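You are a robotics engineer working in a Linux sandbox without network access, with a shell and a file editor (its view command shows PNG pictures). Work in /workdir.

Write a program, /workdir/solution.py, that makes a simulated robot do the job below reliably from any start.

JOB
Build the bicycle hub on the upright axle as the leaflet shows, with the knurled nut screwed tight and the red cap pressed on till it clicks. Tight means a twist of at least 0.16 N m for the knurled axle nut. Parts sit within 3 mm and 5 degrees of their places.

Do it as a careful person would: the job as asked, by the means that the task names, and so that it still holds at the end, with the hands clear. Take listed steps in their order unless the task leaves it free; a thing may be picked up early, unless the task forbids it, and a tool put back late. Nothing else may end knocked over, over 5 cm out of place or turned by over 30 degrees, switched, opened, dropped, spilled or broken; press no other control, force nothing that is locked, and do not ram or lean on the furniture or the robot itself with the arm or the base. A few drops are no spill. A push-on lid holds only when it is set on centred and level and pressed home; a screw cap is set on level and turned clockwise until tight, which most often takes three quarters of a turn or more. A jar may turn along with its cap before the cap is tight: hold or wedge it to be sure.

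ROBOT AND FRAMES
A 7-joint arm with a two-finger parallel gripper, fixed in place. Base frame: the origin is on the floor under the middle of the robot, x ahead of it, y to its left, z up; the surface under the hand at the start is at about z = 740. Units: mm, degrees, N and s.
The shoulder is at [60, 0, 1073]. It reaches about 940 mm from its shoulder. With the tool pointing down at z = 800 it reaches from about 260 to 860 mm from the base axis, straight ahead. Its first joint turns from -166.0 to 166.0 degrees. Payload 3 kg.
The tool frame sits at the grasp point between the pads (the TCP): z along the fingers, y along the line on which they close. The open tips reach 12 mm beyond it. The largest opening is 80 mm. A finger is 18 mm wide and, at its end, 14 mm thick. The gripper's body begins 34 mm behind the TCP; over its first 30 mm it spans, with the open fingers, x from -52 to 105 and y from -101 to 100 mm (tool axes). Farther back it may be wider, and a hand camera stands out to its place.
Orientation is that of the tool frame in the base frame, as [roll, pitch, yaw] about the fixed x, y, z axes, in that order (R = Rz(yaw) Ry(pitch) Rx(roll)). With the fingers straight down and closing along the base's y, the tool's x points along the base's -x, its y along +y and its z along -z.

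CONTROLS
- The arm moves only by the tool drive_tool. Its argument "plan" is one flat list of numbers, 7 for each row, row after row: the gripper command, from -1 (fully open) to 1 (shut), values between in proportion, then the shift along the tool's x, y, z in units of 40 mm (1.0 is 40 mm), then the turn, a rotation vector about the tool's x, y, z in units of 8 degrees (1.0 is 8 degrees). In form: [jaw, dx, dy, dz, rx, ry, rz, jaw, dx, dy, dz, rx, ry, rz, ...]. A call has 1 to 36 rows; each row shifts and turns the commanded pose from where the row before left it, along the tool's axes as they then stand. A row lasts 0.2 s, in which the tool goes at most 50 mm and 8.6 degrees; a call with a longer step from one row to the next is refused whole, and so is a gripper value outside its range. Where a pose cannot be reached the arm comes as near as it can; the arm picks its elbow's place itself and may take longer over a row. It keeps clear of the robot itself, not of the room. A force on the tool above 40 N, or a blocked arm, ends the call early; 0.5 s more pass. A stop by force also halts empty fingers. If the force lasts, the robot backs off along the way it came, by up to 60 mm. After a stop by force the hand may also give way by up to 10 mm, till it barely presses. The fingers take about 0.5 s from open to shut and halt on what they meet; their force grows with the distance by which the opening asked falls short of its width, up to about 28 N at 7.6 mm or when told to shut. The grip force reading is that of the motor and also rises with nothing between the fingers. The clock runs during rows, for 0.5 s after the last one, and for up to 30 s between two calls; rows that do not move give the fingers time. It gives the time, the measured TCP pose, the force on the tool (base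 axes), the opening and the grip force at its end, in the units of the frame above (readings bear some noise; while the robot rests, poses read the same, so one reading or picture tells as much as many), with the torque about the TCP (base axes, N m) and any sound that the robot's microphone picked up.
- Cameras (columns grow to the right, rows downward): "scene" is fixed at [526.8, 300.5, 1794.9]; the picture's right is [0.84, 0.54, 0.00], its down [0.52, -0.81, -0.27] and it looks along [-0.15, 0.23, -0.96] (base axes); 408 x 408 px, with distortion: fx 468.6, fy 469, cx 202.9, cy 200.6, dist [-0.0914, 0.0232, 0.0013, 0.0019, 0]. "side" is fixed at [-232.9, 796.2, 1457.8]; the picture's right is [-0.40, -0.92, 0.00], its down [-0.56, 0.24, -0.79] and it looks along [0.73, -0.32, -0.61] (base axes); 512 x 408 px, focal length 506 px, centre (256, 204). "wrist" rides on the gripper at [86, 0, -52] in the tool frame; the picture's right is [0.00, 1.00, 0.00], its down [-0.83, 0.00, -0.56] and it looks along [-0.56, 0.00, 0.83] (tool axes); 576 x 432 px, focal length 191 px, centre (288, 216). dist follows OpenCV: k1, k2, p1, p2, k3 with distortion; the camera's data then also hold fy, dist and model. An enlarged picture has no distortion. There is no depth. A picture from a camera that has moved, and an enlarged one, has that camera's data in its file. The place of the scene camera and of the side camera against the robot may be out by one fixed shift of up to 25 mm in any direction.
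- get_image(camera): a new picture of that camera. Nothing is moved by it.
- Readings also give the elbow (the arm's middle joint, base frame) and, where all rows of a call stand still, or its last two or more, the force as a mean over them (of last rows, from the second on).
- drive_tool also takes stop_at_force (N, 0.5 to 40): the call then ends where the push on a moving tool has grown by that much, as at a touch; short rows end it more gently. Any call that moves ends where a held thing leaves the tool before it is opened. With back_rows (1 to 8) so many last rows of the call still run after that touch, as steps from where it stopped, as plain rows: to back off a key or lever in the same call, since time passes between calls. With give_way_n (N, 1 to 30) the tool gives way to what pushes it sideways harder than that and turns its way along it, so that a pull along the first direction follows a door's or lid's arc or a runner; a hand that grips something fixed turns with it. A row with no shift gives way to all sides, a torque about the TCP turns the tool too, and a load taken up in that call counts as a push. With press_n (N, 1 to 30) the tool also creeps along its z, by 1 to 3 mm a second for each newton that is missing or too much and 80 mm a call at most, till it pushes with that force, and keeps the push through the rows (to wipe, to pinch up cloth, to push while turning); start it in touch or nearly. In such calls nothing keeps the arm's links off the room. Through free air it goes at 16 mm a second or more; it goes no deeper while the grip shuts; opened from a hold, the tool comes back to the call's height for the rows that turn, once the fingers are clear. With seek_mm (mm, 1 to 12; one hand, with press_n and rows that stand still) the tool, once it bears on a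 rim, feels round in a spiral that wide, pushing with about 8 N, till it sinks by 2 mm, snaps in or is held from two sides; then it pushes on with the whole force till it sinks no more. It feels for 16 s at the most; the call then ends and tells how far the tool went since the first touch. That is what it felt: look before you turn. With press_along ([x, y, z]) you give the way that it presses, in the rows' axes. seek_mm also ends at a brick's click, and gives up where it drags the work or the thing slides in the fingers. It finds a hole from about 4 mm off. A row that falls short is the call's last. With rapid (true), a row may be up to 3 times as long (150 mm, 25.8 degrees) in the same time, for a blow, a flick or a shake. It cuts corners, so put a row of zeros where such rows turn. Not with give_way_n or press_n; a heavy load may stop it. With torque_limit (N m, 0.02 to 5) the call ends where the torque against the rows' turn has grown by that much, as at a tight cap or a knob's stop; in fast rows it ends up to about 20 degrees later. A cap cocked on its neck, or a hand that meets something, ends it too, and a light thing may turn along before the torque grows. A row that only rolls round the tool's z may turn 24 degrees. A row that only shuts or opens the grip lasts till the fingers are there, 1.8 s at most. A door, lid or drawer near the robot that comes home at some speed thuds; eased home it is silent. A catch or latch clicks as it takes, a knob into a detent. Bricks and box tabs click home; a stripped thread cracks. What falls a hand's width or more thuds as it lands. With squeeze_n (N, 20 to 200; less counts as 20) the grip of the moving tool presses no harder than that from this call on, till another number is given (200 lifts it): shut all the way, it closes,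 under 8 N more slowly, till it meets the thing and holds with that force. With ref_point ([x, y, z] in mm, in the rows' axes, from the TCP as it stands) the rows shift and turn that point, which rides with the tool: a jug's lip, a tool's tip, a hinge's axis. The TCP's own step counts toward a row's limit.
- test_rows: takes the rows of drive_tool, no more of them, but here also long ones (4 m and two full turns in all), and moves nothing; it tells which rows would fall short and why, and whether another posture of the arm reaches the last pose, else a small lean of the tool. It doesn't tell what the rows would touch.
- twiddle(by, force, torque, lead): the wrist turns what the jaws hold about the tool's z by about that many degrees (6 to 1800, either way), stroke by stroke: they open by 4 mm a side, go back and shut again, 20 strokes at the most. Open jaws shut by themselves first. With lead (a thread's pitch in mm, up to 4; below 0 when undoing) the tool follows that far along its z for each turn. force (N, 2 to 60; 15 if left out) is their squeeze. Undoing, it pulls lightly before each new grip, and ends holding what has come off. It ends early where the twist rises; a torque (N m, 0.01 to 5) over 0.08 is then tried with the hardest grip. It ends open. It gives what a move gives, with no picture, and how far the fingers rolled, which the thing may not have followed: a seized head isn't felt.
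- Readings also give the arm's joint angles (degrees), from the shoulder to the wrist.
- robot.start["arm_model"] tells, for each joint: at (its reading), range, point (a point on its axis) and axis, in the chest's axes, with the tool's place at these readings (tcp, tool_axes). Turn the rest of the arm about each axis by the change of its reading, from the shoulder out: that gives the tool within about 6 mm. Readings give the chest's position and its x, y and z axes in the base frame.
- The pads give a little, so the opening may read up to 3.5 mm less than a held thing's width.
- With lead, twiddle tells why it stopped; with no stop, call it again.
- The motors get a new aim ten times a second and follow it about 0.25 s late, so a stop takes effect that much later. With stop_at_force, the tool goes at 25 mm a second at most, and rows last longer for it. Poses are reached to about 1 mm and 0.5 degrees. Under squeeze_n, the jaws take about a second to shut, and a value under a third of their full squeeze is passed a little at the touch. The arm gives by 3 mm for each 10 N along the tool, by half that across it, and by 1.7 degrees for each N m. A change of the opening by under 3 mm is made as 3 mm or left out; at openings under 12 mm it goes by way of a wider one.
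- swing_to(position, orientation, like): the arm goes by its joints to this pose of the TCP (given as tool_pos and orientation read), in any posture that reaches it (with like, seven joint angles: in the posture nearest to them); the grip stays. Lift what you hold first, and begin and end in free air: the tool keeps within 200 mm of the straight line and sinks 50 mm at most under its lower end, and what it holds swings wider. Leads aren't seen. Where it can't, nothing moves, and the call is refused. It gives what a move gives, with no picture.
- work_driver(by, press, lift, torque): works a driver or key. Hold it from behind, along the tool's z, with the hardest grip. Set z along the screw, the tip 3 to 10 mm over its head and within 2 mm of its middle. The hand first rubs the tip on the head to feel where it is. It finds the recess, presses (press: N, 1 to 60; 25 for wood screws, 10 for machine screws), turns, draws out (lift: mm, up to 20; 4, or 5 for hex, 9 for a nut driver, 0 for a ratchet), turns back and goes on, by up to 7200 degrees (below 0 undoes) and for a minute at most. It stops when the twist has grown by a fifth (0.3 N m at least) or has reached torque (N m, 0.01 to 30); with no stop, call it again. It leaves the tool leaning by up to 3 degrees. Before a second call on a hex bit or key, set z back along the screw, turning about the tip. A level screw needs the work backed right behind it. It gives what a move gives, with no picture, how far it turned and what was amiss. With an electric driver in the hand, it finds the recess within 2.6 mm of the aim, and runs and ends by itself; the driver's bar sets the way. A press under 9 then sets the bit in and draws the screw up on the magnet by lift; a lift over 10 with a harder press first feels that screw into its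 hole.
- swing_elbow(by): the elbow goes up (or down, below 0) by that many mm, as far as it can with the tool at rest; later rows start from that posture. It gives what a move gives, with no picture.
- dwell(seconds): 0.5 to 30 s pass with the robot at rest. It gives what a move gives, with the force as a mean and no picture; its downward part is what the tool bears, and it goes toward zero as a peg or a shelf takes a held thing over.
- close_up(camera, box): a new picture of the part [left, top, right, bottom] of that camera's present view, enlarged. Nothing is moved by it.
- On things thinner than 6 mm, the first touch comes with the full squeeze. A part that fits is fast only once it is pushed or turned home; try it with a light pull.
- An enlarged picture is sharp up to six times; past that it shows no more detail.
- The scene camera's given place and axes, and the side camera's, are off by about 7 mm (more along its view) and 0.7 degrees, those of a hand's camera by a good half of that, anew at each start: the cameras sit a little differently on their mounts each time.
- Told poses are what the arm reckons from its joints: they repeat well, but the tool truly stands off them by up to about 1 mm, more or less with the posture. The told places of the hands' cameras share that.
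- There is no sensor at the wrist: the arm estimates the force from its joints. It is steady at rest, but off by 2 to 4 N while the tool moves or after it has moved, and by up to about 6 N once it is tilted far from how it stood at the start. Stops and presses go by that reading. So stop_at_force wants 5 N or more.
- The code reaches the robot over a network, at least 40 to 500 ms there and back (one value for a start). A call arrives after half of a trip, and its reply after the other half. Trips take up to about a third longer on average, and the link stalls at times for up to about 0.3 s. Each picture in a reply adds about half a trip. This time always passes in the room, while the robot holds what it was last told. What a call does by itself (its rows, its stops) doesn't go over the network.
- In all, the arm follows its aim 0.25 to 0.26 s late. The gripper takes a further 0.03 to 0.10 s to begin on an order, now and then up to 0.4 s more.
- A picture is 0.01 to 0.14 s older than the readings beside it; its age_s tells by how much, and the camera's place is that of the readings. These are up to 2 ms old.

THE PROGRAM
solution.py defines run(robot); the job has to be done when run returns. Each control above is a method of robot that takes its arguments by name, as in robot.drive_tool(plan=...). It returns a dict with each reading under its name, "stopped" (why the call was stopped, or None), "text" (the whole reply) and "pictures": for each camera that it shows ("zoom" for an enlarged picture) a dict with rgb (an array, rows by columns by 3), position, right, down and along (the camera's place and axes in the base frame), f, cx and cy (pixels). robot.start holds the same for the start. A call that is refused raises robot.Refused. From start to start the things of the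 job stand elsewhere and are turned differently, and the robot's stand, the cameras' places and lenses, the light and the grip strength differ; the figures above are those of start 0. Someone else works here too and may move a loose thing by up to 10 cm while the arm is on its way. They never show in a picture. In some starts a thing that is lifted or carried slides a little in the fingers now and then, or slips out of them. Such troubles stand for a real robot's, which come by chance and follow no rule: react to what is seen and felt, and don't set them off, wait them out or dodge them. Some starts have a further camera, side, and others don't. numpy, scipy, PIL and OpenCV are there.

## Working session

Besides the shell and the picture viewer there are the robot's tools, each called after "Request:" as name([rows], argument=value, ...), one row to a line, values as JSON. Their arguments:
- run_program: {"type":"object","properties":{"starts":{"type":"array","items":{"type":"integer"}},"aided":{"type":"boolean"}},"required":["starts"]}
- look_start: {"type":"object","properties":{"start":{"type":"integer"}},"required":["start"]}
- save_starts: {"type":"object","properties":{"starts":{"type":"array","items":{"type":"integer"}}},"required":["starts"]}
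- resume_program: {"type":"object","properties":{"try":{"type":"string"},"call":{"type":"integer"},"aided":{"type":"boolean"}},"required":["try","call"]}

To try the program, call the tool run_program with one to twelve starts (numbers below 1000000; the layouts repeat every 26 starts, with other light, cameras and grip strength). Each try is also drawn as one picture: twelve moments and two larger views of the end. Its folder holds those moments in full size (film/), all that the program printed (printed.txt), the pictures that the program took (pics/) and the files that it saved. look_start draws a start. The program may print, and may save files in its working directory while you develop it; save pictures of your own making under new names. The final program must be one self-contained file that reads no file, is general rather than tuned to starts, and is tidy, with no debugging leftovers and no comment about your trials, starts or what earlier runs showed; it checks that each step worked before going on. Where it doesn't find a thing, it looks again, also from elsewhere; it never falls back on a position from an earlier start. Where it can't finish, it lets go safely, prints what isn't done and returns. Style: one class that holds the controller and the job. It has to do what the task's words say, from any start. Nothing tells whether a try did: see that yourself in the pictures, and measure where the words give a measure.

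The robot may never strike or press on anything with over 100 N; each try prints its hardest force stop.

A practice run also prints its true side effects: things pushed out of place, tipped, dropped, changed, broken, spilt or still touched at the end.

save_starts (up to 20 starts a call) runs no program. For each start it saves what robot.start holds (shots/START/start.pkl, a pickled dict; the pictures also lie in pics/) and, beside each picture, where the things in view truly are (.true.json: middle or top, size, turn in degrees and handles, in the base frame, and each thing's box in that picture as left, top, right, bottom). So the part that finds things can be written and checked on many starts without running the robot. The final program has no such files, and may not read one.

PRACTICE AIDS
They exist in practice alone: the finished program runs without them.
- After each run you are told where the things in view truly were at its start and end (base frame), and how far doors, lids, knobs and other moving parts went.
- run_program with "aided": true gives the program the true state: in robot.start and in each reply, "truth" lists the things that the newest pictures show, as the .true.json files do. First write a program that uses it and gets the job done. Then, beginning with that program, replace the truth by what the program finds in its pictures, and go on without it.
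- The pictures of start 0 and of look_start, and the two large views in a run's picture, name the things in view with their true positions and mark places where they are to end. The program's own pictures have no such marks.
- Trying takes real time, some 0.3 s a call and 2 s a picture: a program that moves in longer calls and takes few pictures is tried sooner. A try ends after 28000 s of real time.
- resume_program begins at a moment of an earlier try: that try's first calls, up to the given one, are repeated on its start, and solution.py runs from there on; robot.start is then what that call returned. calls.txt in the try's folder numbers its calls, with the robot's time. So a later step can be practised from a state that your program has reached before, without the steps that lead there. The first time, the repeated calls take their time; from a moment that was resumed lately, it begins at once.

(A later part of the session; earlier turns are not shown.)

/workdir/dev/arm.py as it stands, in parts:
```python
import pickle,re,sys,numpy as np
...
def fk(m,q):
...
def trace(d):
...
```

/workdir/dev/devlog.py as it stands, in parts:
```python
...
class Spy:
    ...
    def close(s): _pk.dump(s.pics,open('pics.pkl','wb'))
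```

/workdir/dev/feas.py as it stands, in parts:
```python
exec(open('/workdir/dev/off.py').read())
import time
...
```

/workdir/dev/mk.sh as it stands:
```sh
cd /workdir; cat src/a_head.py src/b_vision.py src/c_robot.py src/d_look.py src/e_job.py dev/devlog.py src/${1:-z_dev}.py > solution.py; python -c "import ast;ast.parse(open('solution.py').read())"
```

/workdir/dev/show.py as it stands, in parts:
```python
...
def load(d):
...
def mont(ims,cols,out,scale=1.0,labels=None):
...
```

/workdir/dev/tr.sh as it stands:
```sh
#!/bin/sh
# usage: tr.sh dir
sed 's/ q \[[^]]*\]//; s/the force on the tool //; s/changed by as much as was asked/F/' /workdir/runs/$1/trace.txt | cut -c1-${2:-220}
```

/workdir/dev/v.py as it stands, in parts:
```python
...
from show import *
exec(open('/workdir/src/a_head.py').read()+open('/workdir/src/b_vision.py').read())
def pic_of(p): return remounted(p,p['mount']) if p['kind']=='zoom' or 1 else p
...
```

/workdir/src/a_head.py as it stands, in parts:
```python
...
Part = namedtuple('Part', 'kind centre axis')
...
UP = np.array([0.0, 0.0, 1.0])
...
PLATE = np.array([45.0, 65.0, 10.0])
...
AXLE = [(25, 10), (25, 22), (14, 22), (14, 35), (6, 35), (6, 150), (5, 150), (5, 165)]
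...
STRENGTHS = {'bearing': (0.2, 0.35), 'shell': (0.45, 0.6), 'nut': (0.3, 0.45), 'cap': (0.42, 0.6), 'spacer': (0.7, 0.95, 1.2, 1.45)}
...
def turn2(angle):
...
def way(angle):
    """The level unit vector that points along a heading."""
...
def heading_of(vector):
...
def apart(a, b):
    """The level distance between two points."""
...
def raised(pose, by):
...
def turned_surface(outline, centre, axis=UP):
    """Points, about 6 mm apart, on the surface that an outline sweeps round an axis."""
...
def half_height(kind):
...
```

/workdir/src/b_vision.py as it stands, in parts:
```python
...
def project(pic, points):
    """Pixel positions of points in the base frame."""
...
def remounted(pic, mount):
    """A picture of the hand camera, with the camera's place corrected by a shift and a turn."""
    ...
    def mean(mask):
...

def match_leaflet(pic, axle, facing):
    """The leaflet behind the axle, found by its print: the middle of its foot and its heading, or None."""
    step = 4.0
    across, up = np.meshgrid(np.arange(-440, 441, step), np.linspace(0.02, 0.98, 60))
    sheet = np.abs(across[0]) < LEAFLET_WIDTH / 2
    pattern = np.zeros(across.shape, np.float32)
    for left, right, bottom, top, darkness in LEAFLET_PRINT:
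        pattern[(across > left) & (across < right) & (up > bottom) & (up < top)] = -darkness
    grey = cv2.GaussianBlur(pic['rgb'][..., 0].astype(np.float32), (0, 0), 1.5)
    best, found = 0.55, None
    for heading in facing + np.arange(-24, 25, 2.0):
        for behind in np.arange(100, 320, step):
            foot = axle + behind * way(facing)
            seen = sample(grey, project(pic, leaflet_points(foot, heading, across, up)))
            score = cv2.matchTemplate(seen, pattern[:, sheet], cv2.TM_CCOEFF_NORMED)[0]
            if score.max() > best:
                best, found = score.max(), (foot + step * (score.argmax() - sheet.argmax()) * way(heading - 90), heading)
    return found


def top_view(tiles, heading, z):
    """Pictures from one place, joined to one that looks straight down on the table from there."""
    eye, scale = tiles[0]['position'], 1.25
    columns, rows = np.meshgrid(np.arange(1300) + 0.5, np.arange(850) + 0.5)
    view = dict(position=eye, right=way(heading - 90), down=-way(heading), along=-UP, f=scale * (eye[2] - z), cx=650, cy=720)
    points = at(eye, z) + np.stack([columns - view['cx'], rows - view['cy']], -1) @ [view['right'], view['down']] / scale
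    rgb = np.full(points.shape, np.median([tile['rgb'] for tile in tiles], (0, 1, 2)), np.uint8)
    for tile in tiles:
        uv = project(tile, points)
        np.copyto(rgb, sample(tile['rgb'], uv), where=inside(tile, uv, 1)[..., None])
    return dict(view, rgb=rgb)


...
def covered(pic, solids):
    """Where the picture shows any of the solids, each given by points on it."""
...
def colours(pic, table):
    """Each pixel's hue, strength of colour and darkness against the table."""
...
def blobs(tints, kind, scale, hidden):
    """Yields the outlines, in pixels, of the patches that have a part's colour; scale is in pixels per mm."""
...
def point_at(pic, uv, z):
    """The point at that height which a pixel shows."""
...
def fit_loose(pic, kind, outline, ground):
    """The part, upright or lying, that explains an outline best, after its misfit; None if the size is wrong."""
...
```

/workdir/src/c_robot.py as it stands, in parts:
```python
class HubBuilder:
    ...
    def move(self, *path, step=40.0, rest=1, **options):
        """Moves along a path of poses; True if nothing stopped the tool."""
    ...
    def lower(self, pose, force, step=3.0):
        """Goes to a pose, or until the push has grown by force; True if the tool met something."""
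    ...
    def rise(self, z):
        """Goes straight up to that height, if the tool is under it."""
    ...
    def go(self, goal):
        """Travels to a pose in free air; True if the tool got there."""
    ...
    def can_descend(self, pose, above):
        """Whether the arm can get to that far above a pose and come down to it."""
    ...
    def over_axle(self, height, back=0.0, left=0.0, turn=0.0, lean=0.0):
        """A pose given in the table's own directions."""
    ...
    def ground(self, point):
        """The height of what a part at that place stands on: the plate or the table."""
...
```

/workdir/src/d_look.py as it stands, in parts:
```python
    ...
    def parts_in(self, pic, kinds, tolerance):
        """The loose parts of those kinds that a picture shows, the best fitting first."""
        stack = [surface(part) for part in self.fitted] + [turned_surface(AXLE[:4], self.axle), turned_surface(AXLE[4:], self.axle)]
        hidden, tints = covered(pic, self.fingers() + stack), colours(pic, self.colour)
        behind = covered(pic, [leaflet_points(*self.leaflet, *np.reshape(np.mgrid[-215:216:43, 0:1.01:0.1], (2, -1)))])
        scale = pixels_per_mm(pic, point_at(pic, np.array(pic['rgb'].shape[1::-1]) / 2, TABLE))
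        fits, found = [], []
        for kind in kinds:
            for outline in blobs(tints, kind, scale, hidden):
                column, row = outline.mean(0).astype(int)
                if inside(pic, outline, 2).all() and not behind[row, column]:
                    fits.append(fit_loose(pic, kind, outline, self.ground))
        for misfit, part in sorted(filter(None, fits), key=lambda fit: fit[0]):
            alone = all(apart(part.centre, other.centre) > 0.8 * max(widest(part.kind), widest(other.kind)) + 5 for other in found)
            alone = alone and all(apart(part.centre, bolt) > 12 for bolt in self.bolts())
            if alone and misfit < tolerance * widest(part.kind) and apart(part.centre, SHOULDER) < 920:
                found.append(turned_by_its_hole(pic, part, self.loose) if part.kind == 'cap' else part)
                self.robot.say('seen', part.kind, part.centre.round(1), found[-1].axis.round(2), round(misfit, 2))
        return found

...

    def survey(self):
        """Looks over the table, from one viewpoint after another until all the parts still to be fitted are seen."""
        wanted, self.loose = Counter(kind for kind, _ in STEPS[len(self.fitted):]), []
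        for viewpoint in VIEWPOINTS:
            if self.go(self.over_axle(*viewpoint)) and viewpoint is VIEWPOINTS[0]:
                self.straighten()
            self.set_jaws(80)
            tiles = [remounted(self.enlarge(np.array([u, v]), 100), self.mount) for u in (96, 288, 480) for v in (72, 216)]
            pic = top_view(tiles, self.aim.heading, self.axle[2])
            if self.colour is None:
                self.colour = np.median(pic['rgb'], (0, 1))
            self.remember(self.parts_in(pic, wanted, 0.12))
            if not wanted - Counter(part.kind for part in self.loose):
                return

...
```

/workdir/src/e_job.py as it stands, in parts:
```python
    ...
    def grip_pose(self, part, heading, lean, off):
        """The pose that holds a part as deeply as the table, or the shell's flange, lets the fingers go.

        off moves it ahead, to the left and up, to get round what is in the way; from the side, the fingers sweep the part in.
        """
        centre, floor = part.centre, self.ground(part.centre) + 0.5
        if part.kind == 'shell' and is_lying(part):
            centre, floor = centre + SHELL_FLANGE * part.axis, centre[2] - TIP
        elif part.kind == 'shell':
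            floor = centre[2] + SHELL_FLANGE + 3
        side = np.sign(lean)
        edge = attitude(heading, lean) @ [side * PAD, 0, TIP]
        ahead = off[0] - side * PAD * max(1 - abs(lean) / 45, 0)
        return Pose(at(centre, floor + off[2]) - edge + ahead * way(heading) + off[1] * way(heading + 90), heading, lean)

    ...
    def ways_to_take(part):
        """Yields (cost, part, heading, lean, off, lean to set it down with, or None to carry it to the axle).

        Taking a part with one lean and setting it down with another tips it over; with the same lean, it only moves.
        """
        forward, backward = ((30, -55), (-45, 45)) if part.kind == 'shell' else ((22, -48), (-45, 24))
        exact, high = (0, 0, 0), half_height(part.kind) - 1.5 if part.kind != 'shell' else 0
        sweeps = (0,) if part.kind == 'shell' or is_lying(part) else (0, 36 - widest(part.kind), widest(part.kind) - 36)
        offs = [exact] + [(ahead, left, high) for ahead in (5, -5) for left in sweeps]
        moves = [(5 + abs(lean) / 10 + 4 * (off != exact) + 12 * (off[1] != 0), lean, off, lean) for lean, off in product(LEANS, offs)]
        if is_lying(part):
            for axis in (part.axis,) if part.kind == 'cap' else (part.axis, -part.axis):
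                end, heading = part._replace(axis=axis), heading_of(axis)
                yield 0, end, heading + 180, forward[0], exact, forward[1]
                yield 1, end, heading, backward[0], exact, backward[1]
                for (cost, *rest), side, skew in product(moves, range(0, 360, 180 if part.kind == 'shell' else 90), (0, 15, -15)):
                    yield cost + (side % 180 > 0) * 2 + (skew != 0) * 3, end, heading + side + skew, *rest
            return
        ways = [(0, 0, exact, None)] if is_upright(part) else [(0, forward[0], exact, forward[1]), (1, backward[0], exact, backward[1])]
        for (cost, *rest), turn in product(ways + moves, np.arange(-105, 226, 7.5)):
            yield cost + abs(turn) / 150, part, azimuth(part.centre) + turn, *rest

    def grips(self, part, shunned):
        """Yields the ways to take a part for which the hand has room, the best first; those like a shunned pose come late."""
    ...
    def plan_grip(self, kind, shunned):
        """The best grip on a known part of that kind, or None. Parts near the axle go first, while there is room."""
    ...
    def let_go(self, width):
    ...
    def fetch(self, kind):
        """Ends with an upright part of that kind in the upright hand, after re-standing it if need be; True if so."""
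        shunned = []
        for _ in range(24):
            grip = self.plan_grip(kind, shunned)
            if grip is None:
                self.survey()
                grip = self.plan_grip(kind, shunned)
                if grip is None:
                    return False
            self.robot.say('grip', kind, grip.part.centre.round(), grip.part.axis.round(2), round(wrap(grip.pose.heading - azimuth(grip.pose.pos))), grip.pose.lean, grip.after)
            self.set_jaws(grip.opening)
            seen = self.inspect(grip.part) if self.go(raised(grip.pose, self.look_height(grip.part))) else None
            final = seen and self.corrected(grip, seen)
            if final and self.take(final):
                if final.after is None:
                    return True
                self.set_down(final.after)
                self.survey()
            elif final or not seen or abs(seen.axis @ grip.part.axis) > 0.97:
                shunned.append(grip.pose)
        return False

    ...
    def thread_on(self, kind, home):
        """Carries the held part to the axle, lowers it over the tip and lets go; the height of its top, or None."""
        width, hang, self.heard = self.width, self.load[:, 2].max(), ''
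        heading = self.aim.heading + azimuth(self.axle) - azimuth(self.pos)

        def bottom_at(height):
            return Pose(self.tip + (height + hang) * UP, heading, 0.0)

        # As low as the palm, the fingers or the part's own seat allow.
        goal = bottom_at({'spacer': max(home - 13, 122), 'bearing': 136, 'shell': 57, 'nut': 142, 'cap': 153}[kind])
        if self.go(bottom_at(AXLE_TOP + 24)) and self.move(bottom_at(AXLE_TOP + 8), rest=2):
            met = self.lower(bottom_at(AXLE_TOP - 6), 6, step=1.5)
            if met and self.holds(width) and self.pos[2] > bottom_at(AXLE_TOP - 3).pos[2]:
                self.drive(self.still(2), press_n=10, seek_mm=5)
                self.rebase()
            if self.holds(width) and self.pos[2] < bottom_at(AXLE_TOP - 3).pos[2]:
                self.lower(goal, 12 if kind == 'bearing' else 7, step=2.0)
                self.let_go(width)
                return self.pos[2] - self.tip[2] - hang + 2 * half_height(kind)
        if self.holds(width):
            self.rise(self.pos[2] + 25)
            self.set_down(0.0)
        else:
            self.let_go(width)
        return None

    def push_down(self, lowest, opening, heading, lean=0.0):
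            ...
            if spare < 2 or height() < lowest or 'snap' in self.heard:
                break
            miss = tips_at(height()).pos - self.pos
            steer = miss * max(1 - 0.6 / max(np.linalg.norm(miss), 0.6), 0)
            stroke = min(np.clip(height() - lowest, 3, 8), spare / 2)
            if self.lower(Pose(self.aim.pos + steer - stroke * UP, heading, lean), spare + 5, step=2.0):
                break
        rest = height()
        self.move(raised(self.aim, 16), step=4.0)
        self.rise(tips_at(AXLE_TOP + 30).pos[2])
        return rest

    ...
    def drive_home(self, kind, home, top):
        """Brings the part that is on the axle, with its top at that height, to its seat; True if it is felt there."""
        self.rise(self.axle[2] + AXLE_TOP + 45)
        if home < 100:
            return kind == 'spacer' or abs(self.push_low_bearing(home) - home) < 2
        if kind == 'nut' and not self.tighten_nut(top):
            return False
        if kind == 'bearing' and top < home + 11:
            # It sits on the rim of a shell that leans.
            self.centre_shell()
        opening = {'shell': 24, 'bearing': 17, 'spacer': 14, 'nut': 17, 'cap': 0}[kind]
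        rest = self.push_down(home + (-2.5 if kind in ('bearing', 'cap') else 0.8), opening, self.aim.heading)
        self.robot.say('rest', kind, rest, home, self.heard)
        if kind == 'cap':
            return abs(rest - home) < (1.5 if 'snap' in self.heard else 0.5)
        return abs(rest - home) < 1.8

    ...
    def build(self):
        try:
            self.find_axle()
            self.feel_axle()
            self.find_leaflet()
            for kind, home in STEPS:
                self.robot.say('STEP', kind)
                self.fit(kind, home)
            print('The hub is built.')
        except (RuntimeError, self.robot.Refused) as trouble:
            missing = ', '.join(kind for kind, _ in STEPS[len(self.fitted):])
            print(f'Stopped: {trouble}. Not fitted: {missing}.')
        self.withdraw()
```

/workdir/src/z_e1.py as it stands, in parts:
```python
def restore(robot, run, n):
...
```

```bash
cd /workdir && f() { grep -v "close_up\|truth" runs/$1/trace.txt | sed 's/ q \[[^]]*\]//; s/the force on the tool //; s/changed by as much as was asked/F/; s/<push_down<[a-z_]*//'; }; for r in 30 33 39; do f 027_start$r | grep -B2 -A1 "limit at 40" | cut -c1-150; done; echo; f 027_start33 | grep -B9 -A3 "^48 " | cut -c1-170; f 027_start33 | grep "seen spacer" | head -8;  f 027_start59 | grep -B5 -A1 "^50 " | cut -c1-170;  f 027_start59 | grep "seen spacer" | head -8
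```

```text
203 lower 4 [13.100000000000001] t 368.9 [666.1, 283.0, 873.7] [-180, 1, -155] F [-5, -2, 34] w 16.9  
204 lower 3 [7.299999999999997] t 370.3 [666.1, 283.0, 873.7] [-180, 1, -155] F [-4, 0, 35] w 16.9  
205 push_down<drive_home 6  t 372.1 [665.8, 282.6, 874.0] [-180, 0, -155] F [0, 1, 1] w 16.9 stopped in row 6: passed its limit at 40 N (the readings 
206 rise 4  t 373.6 [665.5, 282.9, 943.7] [-180, 1, -155] F [-1, 1, -1] w 16.9  
182 lower<take<fetch 16 [8] t 361.9 [644.9, 9.2, 763.5] [180, 0, -179] F [0, 0, 1] w 45.0  
183 lower<take<fetch 9 [8] t 364.6 [645.0, 9.1, 752.4] [180, 0, -179] F [0, 2, 3] w 45.0  
184 set_jaws<take<fetch 4  t 365.9 [645.1, 9.1, 752.3] [180, 0, -179] F [1, 2, 1] w 30.6 stopped in row 1: passed its limit at 40 N (the readings are 
185 set_jaws<take<fetch 4  t 367.8 [645.2, 9.2, 752.5] [180, 0, -179] F [1, 2, 1] w 44.4  
--
222 lower 4 [15.399999999999999] t 438.5 [771.1, 79.8, 874.0] [-180, 1, -143] F [-1, 2, 31] w 17.4  
223 lower 4 [10.599999999999998] t 440.2 [771.1, 79.8, 873.8] [-180, 1, -143] F [-1, 3, 36] w 17.4  
224 push_down<drive_home 6  t 442.1 [770.3, 79.5, 874.2] [-180, 1, -143] F [2, 1, 2] w 17.4 stopped in row 5: passed its limit at 40 N (the readings a
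225 rise 4  t 443.8 [769.9, 79.8, 943.6] [-180, 1, -143] F [0, 0, 1] w 17.4  
206 lower<thread_on 12 [6] t 408.7 [569.6, 79.8, 907.6] [180, 0, -171] F [0, -1, 0] w 18.0  
207 lower<thread_on 20 [7] t 413.8 [569.3, 80.1, 874.3] [180, 0, -171] F [-1, -1, 4] w 18.0  
208 set_jaws<let_go<thread_on 4  t 415.1 [569.2, 80.4, 873.4] [180, 0, -171] F [-1, -1, 1] w 33.9 stopped in row 2: passed its limit at 40 N (the read
209 rise<drive_home 4  t 416.9 [568.9, 80.2, 948.4] [180, 0, -171] F [0, 0, 0] w 33.9  

    # seen cap [778.  -90.2 747.2] [0. 0. 1.] 0.14
    # seen spacer [761.4 -43.3 746.2] [0. 0. 1.] 0.15
    # seen spacer [877.7  55.4 746.2] [0. 0. 1.] 0.08
42 can_follow<corrected<fetch test_rows every row is in reach
43 take<fetch 2  t 85.7 [859.0, 35.8, 837.4] [-180, -2, -34] F [-1, 0, 1] w 80.1  
44 lower<take<fetch 16 [8] t 89.8 [858.4, 35.6, 768.8] [-180, -2, -34] F [1, 2, 0] w 80.1  
45 lower<take<fetch 9 [8] t 92.6 [858.2, 35.8, 756.8] [-180, -2, -34] F [1, 0, 1] w 80.1  
46 set_jaws<take<fetch 4  t 94.8 [858.5, 35.9, 757.3] [-180, -2, -34] F [2, 1, 2] w 17.7  
47 can_follow<can_descend<set_down test_rows every row is in reach
48 go<set_down<fetch 14  t 99.1 [659.5, -200.1, 786.9] [-180, -2, -19] F [2, 0, 0] w 0.0 stopped in row 14: the held thing left the tool 
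49 set_jaws<let_go<set_down 4  t 101.0 [659.6, -200.0, 787.0] [180, -2, -19] F [1, 0, 0] w 33.9  
50 rise<set_down<fetch 4  t 102.8 [659.0, -200.0, 857.4] [180, -2, -19] F [1, 0, -1] w 33.9  
51 go<survey<fetch 27  t 109.2 [659.7, 79.8, 1109.6] [-180, 0, -180] F [-1, 0, -1] w 33.9  
    # seen spacer [878.2  56.2 746.2] [0. 0. 1.] 0.15
    # seen spacer [761.3 -42.8 746.2] [0. 0. 1.] 0.16
    # seen spacer [877.8  55.1 746.2] [0. 0. 1.] 0.12
    # seen spacer [761.4 -43.3 746.2] [0. 0. 1.] 0.15
    # seen spacer [877.7  55.4 746.2] [0. 0. 1.] 0.08
    # seen spacer [ 666.9 -204.1  746.2] [0. 0. 1.] 0.1
    # seen spacer [761.  -43.4 746.2] [0. 0. 1.] 0.17
    # seen spacer [760.7 -42.6 746.2] [0. 0. 1.] 0.13
45 take<fetch 2  t 72.9 [877.4, 54.6, 835.9] [180, -22, 26] F [1, 0, 0] w 36.3  
46 lower<take<fetch 16 [8] t 76.7 [877.3, 55.0, 768.1] [-180, -22, 26] F [3, 0, 1] w 36.3  
47 lower<take<fetch 9 [8] t 79.1 [877.9, 54.9, 756.1] [-180, -22, 26] F [1, 0, 1] w 36.3  
48 set_jaws<take<fetch 4  t 80.8 [878.0, 54.9, 756.1] [-180, -22, 26] F [1, 0, 1] w 17.6  
49 can_follow<can_descend<set_down test_rows every row is in reach
50 go<set_down<fetch 26  t 85.0 [671.1, -178.4, 941.3] [-180, 0, -15] F [0, -1, -1] w 0.0 stopped in row 17: the held thing left the tool ['heard: thud']
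51 set_jaws<let_go<set_down 4  t 86.6 [670.9, -178.4, 941.4] [-180, 0, -15] F [0, -1, -1] w 33.9  
    # seen spacer [760.4 -42.4 746.7] [0. 0. 1.] 0.2
    # seen spacer [878.2  55.6 746.7] [0. 0. 1.] 0.21
    # seen spacer [878.2  55.4 746.7] [0. 0. 1.] 0.27
    # seen spacer [761.2 -41.4 746.7] [0. 0. 1.] 0.57
    # seen spacer [878.2  55.3 746.7] [0. 0. 1.] 0.2
    # seen spacer [715.5 -76.7 746.7] [0. 0. 1.] 0.14
    # seen spacer [760.4 -42.3 746.7] [0. 0. 1.] 0.24
    # seen spacer [761.  -43.7 746.7] [0. 0. 1.] 0.11
```

```bash
cd /workdir && cp solution.py /tmp/solution_good.py && cat > /tmp/job.py <<'E'
def run(robot):
    for k in range(12):
        r=robot.drive_tool(plan=[1-17/40,0,0,-0.05,0,0,0]+[1-17/40,0,0,0,0,0,0])
        print(r['tool_pos'],r['orientation'],r['contact_force'],r['width'],r['grasp_force'],r['stopped'])
E
cp /tmp/job.py solution.py
```

```text
(no output)
```

Request:
resume_program(try="027_start30", call=204)

```text
start 30: the program ran to its end; ended at 385 s after 12 calls; force stops 0; side effects: none; picture: runs/028_start30/film.png
truly, at the start (base frame, mm): axle spacer middle [554.0, 383.0, 746.0], turned 87.0 degrees; sealed bearing middle [491.0, 526.0, 744.0], turned 125.0 degrees; hub shell middle [695.0, 383.0, 776.0], turned 9.0 degrees; sealed bearing middle [855.0, 216.0, 744.0], turned 53.0 degrees; axle spacer middle [603.0, 201.0, 746.0], turned -166.0 degrees; knurled axle nut middle [778.0, 187.0, 746.0], turned -104.0 degrees; axle end cap middle [765.0, 359.0, 747.0], turned -55.0 degrees
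truly, at the end (base frame, mm): axle spacer middle [554.0, 383.0, 746.0], turned 87.0 degrees; sealed bearing middle [665.0, 283.0, 792.0], turned 100.0 degrees; hub shell middle [665.0, 283.0, 825.0], turned 2.0 degrees; sealed bearing middle [665.0, 283.0, 858.0], turned 10.0 degrees; axle spacer middle [664.0, 283.0, 781.0], turned -140.0 degrees; knurled axle nut middle [778.0, 187.0, 746.0], turned -104.0 degrees; axle end cap middle [765.0, 359.0, 747.0], turned -55.0 degrees; leaflet middle [795.0, 539.0, 873.0], turned -44.0 degrees
[666.1, 282.9, 873.7] [-179.9, 0.9, -154.9] [-2.9, 0.3, 31.6] 16.9 0.1 None
[666.1, 282.9, 873.7] [-179.9, 0.9, -154.9] [-1.4, 1.1, 27.9] 16.9 0.1 None
[666.1, 282.9, 873.8] [-179.9, 0.9, -154.9] [0.3, 1.7, 24.2] 16.9 0.1 None
[666.1, 282.9, 873.8] [-179.9, 0.8, -154.9] [1.8, 2.4, 20.6] 16.9 0.0 None
[666.1, 282.9, 873.8] [-179.9, 0.8, -154.9] [3.3, 3.0, 17.0] 16.9 0.1 None
[665.6, 282.6, 873.8] [-179.9, 0.7, -154.9] [3.7, 3.7, 13.9] 16.9 0.1 None
[665.2, 282.3, 873.8] [-179.9, 0.6, -154.9] [3.7, 2.4, 10.9] 16.9 0.1 None
[664.0, 282.1, 873.7] [-179.9, 0.5, -154.9] [3.7, 2.9, 7.2] 16.9 0.0 None
[663.4, 281.6, 874.1] [-179.9, 0.3, -154.9] [2.6, 3.0, 4.6] 16.9 0.0 None
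[662.8, 281.4, 874.0] [-179.9, 0.1, -154.9] [0.3, 0.6, 1.1] 16.9 0.1 None
[662.9, 281.5, 876.1] [-179.9, 0.2, -154.9] [-0.1, 0.4, -1.1] 16.9 0.0 None
[662.8, 281.5, 877.8] [-179.9, 0.2, -154.9] [-0.3, 2.3, -0.8] 16.9 0.1 None
```

```bash
cd /workdir && python - <<'E'
def sub(f,a,b,n=1):
    s=open(f).read(); assert s.count(a)>=1,(f,a); open(f,'w').write(s.replace(a,b) if n==0 else s.replace(a,b,n))
f='/workdir/src/e_job.py'
sub(f,"home + (-2.5 if kind in ('bearing', 'cap') else 0.8)","home + (-2.5 if kind == 'cap' else 0.7)")
sub(f,"        self.move(raised(self.aim, 16), step=4.0)\n","")
sub(f,"self.ground(part.centre) + 0.5","self.ground(part.centre) + 1.1")
sub(f,"half_height(part.kind) - 1.5 if","half_height(part.kind) - 2 if")
sub(f,"max(home - 13, 122)","123")
sub(f,'''            if grip is None:
                self.survey()
                grip = self.plan_grip(kind, shunned)
                if grip is None:
                    return False
''','''            for thorough in (len(shunned) > 1, True):
                if grip is None:
                    self.survey(thorough)
                    grip = self.plan_grip(kind, shunned)
            if grip is None:
                return False
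''')
f='/workdir/src/d_look.py'
sub(f,'''    def survey(self):
        """Looks over the table, from one viewpoint after another until all the parts still to be fitted are seen."""''','''    def survey(self, thorough=False):
        """Looks over the table from all viewpoints, or only until all the parts still to be fitted are seen."""''')
sub(f,"if not wanted - Counter(","if not thorough and not wanted - Counter(")
E
sh dev/mk.sh; export OMP_NUM_THREADS=1; python dev/feas.py orig; python - <<'E'
src=open('/workdir/dev/off.py').read(); exec(src)
import glob
code=open('/workdir/src/b_vision.py').read()
a=code.index('def match_leaflet'); b=code.index('def top_view')
exec(code[a:b].replace('return found','return round(float(best),2)'))
out=[]
for d in sorted(glob.glob('/workdir/runs/02[057]*')):
    run=d.split('/')[-1]
    P=[p for p in load(run) if 'find_leaflet' in p['who']]
    out.append((len(P),match_leaflet(remounted(P[-1],P[-1]['mount']),P[-1]['state']['axle'],P[-1]['state']['facing'])))
print(out)
E
for r in 027_start36 027_start33; do grep "tighten_nut" runs/$r/trace.txt | sed 's/ q \[[^]]*\]//; s/<drive_home//' | cut -c1-250 | tail -7; done
```

```text
182 cases, none: 0 moves 12 max t 2.1
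[(1, 0.79), (1, 0.8), (1, 0.79), (1, 0.8), (1, 0.79), (1, 0.77), (1, 0.79), (1, 0.79), (1, 0.79), (1, 0.81), (1, 0.79), (1, 0.78), (1, 0.79), (1, 0.78), (1, 0.77), (1, 0.79), (1, 0.79), (1, 0.78), (1, 0.78), (1, 0.79), (1, 0.76), (1, 0.79), (1, 0.79), (1, 0.79), (1, 0.79), (1, 0.79), (1, 0.79), (1, 0.8)]
290 tighten_nut 0 [540, 25, 0.2, 1.75] t 516.6 [569.9, 229.9, 893.8] [180, -1, -156] F [1, 1, 1] w 41.6  ['fingers rolled: 540.0', 'strokes: 5']
291 tighten_nut 0 [540, 25, 0.2, 1.75] t 557.5 [569.8, 229.8, 891.2] [179, -1, -156] F [0, 1, 0] w 41.6  ['fingers rolled: 540.0', 'strokes: 5']
292 tighten_nut 0 [540, 25, 0.2, 1.75] t 604.2 [570.4, 229.7, 889.6] [178, 0, -90] F [1, 1, 2] w 41.6 the twist at the wrist rose to the torque asked for ['fingers rolled: 503.0', 'strokes: 6']
293 tighten_nut 0 [540, 25, 0.2, 1.75] t 615.6 [570.3, 230.1, 889.4] [179, 0, -95] F [0, 1, 1] w 41.6 the twist at the wrist rose to the torque asked for ['fingers rolled: 2.0', 'strokes: 2']
294 set_jaws<tighten_nut 4  t 617.2 [570.3, 230.1, 889.5] [179, 0, -95] F [0, 1, 1] w 26.4  
295 tighten_nut 5  t 618.9 [570.4, 230.5, 889.5] [179, 0, -103] F [0, 1, 1] w 26.8  
296 set_jaws<tighten_nut 4  t 620.5 [570.4, 230.4, 889.5] [179, 0, -103] F [0, 1, 1] w 42.8  
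435 tighten_nut 0 [540, 25, 0.2, 1.75] t 910.6 [769.8, 79.7, 893.8] [-179, 0, -175] F [2, 1, 0] w 41.7  ['fingers rolled: 540.0', 'strokes: 5']
436 tighten_nut 0 [540, 25, 0.2, 1.75] t 950.6 [770.3, 79.9, 890.5] [-179, 0, -175] F [1, 1, 0] w 41.7  ['fingers rolled: 540.0', 'strokes: 5']
437 tighten_nut 0 [540, 25, 0.2, 1.75] t 997.0 [769.9, 79.6, 887.9] [-179, 0, -166] F [0, 2, 0] w 41.7 the twist at the wrist rose to the torque asked for ['fingers rolled: 503.0', 'strokes: 6']
438 tighten_nut 0 [540, 25, 0.2, 1.75] t 1008.9 [770.1, 79.6, 887.9] [-180, 0, -169] F [0, 1, -1] w 41.7 the twist at the wrist rose to the torque asked for ['fingers rolled: 2.0', 'strokes: 2']
439 set_jaws<tighten_nut 4  t 1010.8 [770.1, 79.6, 887.9] [-180, 0, -169] F [0, 0, -1] w 26.7  
440 tighten_nut 5  t 1012.7 [769.9, 79.6, 887.9] [-180, 0, -176] F [1, 0, 1] w 26.7  
441 set_jaws<tighten_nut 4  t 1014.7 [769.9, 79.6, 887.9] [-180, 0, -177] F [2, 0, 1] w 42.6  
```

```bash
cd /workdir && grep -n "STEP spacer" -A12 runs/027_start41/trace.txt | head -12 | cut -c1-90; cat > /tmp/job.py <<'E'
def run(robot):
    spy,b=restore(robot,'027_start41',35)
    try:
        for kind,back,left,tip in (('spacer',0,52,0),('spacer',36,-15,0),('spacer',0,-50,1)):
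            b.survey(); print('seen',[(p.kind,((p.centre-b.axle)[:2]@turn2(b.facing)).round(),p.axis.round(1)) for p in b.loose if p.kind=='spacer'])
            print('true',[(((t['centre']-b.axle)[:2]@turn2(b.facing)).round(),t['tilt']) for t in spy.truth if 'spacer' in t['name']])
            spot=b.over_axle(10+6.5,back,left).pos; ghost=Part(kind,spot,UP)
            ok=b.fetch(kind); print('fetched',ok)
            if not ok: continue
            for g in b.grips(ghost,[]):
                if g.off==(0,0,0) and (abs(g.pose.lean)<=18 if not tip else g.pose.lean<=-44) and b.can_descend(g.pose,85): break
            print('put',g.pose.lean); b.go(raised(g.pose,85)); b.lower(raised(g.pose,4),6); b.let_go(10); b.rise(b.pos[2]+90)
        b.survey(); print('seen',[(p.kind,((p.centre-b.axle)[:2]@turn2(b.facing)).round(),p.axis.round(1)) for p in b.loose if p.kind=='spacer'])
        print('true',[(((t['centre']-b.axle)[:2]@turn2(b.facing)).round(),t['tilt']) for t in spy.truth if 'spacer' in t['name']])
        print(b.fetch('spacer'))
    finally: spy.close()
E
cat src/z_exp.py /tmp/job.py > src/z_e1.py; sh dev/mk.sh z_e1
```

```text
33:    # STEP spacer
34-30 go<survey 9  t 55.6 [346.5, -374.9, 1110.4] [-180, 0, 135] F [0, 2, -1] w 0.0 q [-85
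35-31 set_jaws<survey 4  t 57.4 [346.7, -374.9, 1110.4] [-180, 0, 135] F [0, 2, -1] w 79.5
36-32 survey close_up 
37-33 survey close_up 
38-34 survey close_up 
39-35 survey close_up 
40-36 survey close_up 
41-37 survey close_up 
42-    # seen nut [ 284.5 -558.5  746. ] [0. 0. 1.] 0.14
43-    # seen shell [ 525.1 -362.4  776. ] [0. 0. 1.] 0.15
44-    # seen cap [ 352.2 -537.5  747.5] [0. 0. 1.] 0.2
```

Request:
resume_program(try="027_start41", call=35, aided=true)

```text
start 41: the program ran to its end; ended at 419 s after 341 calls; force stops 0; side effects: none; picture: runs/029_start41/film.png
truly, at the start (base frame, mm): axle spacer middle [539.0, -463.0, 746.0], turned -65.0 degrees; sealed bearing middle [375.0, -588.0, 744.0], turned 39.0 degrees; hub shell middle [526.0, -363.0, 776.0], turned 154.0 degrees; sealed bearing middle [327.0, -668.0, 744.0], turned 69.0 degrees; axle spacer middle [355.0, -368.0, 746.0], turned 173.0 degrees; knurled axle nut middle [284.0, -558.0, 746.0], turned 131.0 degrees; axle end cap middle [351.0, -537.0, 747.0], turned 165.0 degrees
truly, at the end (base frame, mm): axle spacer middle [129.0, -137.0, 52.0], turned 136.0 degrees; sealed bearing middle [375.0, -588.0, 744.0], turned 39.0 degrees; hub shell middle [526.0, -363.0, 776.0], turned 154.0 degrees; sealed bearing middle [327.0, -668.0, 744.0], turned 69.0 degrees; axle spacer middle [486.0, -433.0, 756.0], turned 70.0 degrees; knurled axle nut middle [284.0, -558.0, 746.0], turned 131.0 degrees; axle end cap middle [351.0, -537.0, 747.0], turned 165.0 degrees
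seen [('spacer', array([-109.,   11.]), array([0., 0., 1.])), ('spacer', array([88., 74.]), array([0., 0., 1.]))]
true [(array([89., 73.]), 0), (array([-109.,   11.]), 0)]
fetched True
put 8
seen [('spacer', array([89., 74.]), array([0., 0., 1.]))]
true [(array([89., 73.]), 0), (array([30., 57.]), 0)]
fetched True
put -44
seen []
true [(array([-432.,   16.]), 180), (array([30., 57.]), 0)]
fetched False
seen []
true [(array([-432.,   16.]), 180), (array([30., 57.]), 0)]
False
```

```bash
cd /workdir && grep -n "put\|let_go\|lower<run\|truth axle spacer" runs/029_start41/trace.txt | sed 's/ q \[[^]]*\]//' | cut -c1-130 | sed -n '1,22p'; python - <<'E'
exec(open('/workdir/dev/off.py').read())
P=[p for p in load('029_start41') if 'survey' in p['who']]
ims=[]
for k in (6,12,18,24,30,36):
    tiles=[remounted(p,p['mount']) for p in P[k:k+6]]; p=P[k]; ax=p['state']['axle']
    pic=top_view(tiles,heading_of(p['tool_axes'][:,1])-90,ax[2]); uv=project(pic,ax+np.array([30,10,10])).astype(int)
    T=colours(pic,p['state']['colour']); c=project(pic,np.array([486,-433,760.])).astype(int)
    print(k,T[2][c[1]-12:c[1]+13:4,c[0]].round(2),T[1][c[1]-12:c[1]+13:4,c[0]].round(2), T[2][c[1],c[0]+30].round(2),T[1][c[1],c[0]+30].round(2))
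    ims.append(pic['rgb'][uv[1]-100:uv[1]+100,uv[0]-100:uv[0]+100])
mont(ims,6,'dev/a.png',1.1)
E
```

```text
32:      truth axle spacer [355.0, -368.0, 747.0] yaw 173.0 tilt 0
34:      truth axle spacer [455.0, -424.0, 929.0] yaw 25.0 tilt 0
36:      truth axle spacer [477.0, -434.0, 928.0] yaw 69.0 tilt 0
38:      truth axle spacer [475.0, -436.0, 910.0] yaw 69.0 tilt 1
39:22 set_jaws<let_go 4  t 96.8 [475.9, -435.8, 915.5] [-180, 1, 25] F [0, 1, 1] w 26.5  ['heard: thud']
40:      truth axle spacer [486.0, -433.0, 756.0] yaw 70.0 tilt 0
138:      truth axle spacer [540.0, -462.0, 747.0] yaw -65.0 tilt 0
140:      truth axle spacer [398.0, -412.0, 928.0] yaw 126.0 tilt 19
142:      truth axle spacer [400.0, -414.0, 850.0] yaw 120.0 tilt 44
144:      truth axle spacer [400.0, -416.0, 830.0] yaw 121.0 tilt 44
145:82 set_jaws<let_go 4  t 182.6 [396.1, -413.4, 834.2] [-180, -44, -30] F [-1, 1, 1] w 26.0  
146:      truth axle spacer [316.0, -311.0, 750.0] yaw -37.0 tilt 90
148:      truth axle spacer [160.0, -192.0, 749.0] yaw 128.0 tilt 92
150:      truth axle spacer [129.0, -137.0, 52.0] yaw 136.0 tilt 180
6 [1.53 2.49 2.29 1.29 1.1  1.43 2.21] [0.06 0.14 0.16 0.16 0.16 0.13 0.15] 0.59 0.28
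12 [1.42 1.99 1.67 0.99 1.   1.44 2.  ] [0.1  0.07 0.14 0.15 0.15 0.12 0.11] 0.72 0.27
18 [1.4  2.58 2.71 2.7  1.56 1.33 2.42] [0.   0.05 0.15 0.12 0.11 0.13 0.16] 0.43 0.01
24 [1.39 2.14 1.61 0.8  1.01 1.31 1.7 ] [0.17 0.09 0.16 0.15 0.16 0.13 0.06] 0.67 0.27
30 [2.03 2.7  2.75 1.79 1.02 1.59 2.26] [0.1  0.05 0.03 0.05 0.09 0.16 0.18] 0.09 0.01
36 [1.64 2.59 2.59 2.5  1.76 1.82 2.09] [0.02 0.15 0.16 0.1  0.11 0.14 0.09] 0.62 0.27
```

View /workdir/dev/a.png

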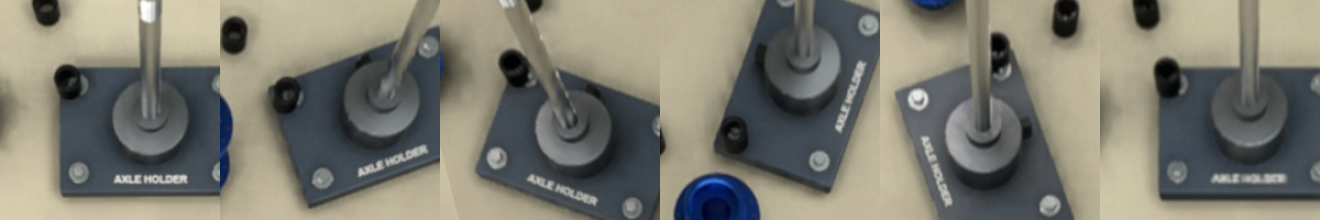

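```bash
cd /workdir && sh dev/tr.sh 029_start41 170 | grep -v "truth\|close_up\|# seen" | sed -n '/^1[7-9] /p;/^2[0-2] /p;/^79 /p;/^8[0-2] /p'; cat > dev/t_dark.py <<'E'
exec(open('/workdir/dev/off.py').read())
import glob
from multiprocessing import Pool
STRENGTHS['spacer']=(0.7,0.95,1.2,1.5,1.85)
def job(run):
    P=[p for p in load(run) if 'survey' in p['who']]; out=[]
    for k in range(0,min(len(P),36 if run[:3]=='029' else 12),6):
        tiles=[remounted(p,p['mount']) for p in P[k:k+6]]; p=P[k]; st=P[6]['state']; ax=st['axle']
        pic=top_view(tiles,heading_of(p['tool_axes'][:,1])-90,ax[2]); T=colours(pic,st['colour'])
        ground=lambda q: ax[2]+10*np.all(np.abs((q[:2]-ax[:2])@turn2(st['facing']))<PLATE[:2])
        hid=covered(pic,[turned_surface(AXLE[:4],ax),turned_surface(AXLE[4:],ax)])
        for o in blobs(T,'spacer',1.25,hid):
            c=point_at(pic,o.mean(0),750)
            if apart(c,ax)>330 or (c-st['leaflet'][0])@way(st['leaflet'][1])>0: continue
            f=fit_loose(pic,'spacer',o,ground)
            if f and f[0]<1.08:
                m=np.zeros(hid.shape,np.uint8); cv2.fillConvexPoly(m,cv2.convexHull(o.astype(np.int32)),1)
                out.append((run,ground(f[1].centre)>ax[2],round(f[0],2),round(float(np.median(T[2][m>0])),2),((f[1].centre-ax)[:2]@turn2(st['facing'])).round()))
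    return out
runs=[d.split('/')[-1] for d in sorted(glob.glob('/workdir/runs/02[0579]*'))]
R=sum(Pool(2).map(job,runs),[])
d=np.array([r[3] for r in R if not r[1]]); print('off plate',len(d),np.percentile(d,[0,2,10,50,100])); print([r for r in R if not r[1] and r[3]<1.4][:6])
print('on plate, others',sorted(r[3] for r in R if r[1] and r[0][:3]!='029'))
print('029',[(r[2],r[3],tuple(r[4].tolist())) for r in R if r[1] and r[0][:3]=='029'])
E
OMP_NUM_THREADS=1 python dev/t_dark.py | sed 's/np.float64//g'
```

```text
17 lower<take<fetch 9 [8] t 77.5 [354.7, -367.1, 752.4] [-180, 0, 128] F [0, 1, 0] w 35.8 stopped in row 9: F 
18 set_jaws<take<fetch 4  t 79.2 [354.7, -367.1, 752.4] [-180, 0, 129] F [0, 1, 0] w 18.5  
19 go 36  t 90.5 [456.0, -424.2, 935.1] [180, 0, -19] F [0, 2, 1] w 18.5  
20 go 13  t 93.1 [477.2, -433.7, 934.4] [180, 0, 25] F [-2, 0, 0] w 18.5  ['out of reach, approached as far as the arm can: row 7 (row 7: joint 2, 7 at its end (1 is at t
21 lower 36 [6] t 95.2 [475.9, -435.9, 915.5] [-180, 1, 25] F [0, 1, 1] w 18.5  ['out of reach, approached as far as the arm can: row 7 (row 7: joint 7 at its end (1 is a
22 set_jaws<let_go 4  t 96.8 [475.9, -435.8, 915.5] [-180, 1, 25] F [0, 1, 1] w 26.5  ['heard: thud']
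79 go 36  t 176.8 [396.2, -411.0, 934.4] [-180, -19, -31] F [-1, 0, 0] w 18.0  
80 go 7  t 178.9 [395.8, -411.4, 854.9] [-180, -44, -31] F [0, 0, 1] w 18.0  
81 lower 29 [6] t 181.2 [396.2, -413.3, 834.2] [-180, -44, -30] F [-1, 2, 1] w 18.0  ['out of reach, approached as far as the arm can: row 8 (row 8: joint 6, 7 at its end
82 set_jaws<let_go 4  t 182.6 [396.1, -413.4, 834.2] [-180, -44, -30] F [-1, 1, 1] w 26.0  
off plate 349 [0.79   1.1496 1.298  1.56   1.85  ]
[('020_start16', np.False_, (0.19), 1.38, array([-49., 167.])), ('020_start16', np.False_, (0.17), 1.38, array([ -63., -226.])), ('020_start17', np.False_, (0.15), 1.21, array([-112., -122.])), ('020_start17', np.False_, (0.16), 1.22, array([-111., -122.])), ('020_start17', np.False_, (0.28), 1.25, array([-111., -122.])), ('020_start19', np.False_, (0.22), 1.37, array([ -34., -164.]))]
on plate, others [0.53, 0.56, 0.6, 0.62, 0.69]
029 [((0.8), 1.56, (30.0, 56.0)), ((0.28), 1.64, (30.0, 57.0)), ((0.41), 1.71, (30.0, 57.0)), ((0.43), 1.5, (30.0, 57.0)), ((0.22), 1.57, (30.0, 57.0)), ((0.54), 1.64, (31.0, 57.0)), ((0.52), 1.72, (29.0, 57.0)), ((0.41), 1.83, (29.0, 57.0)), ((0.87), 2.01, (29.0, 57.0)), ((0.12), 1.56, (30.0, 58.0)), ((0.38), 1.61, (30.0, 58.0))]
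```

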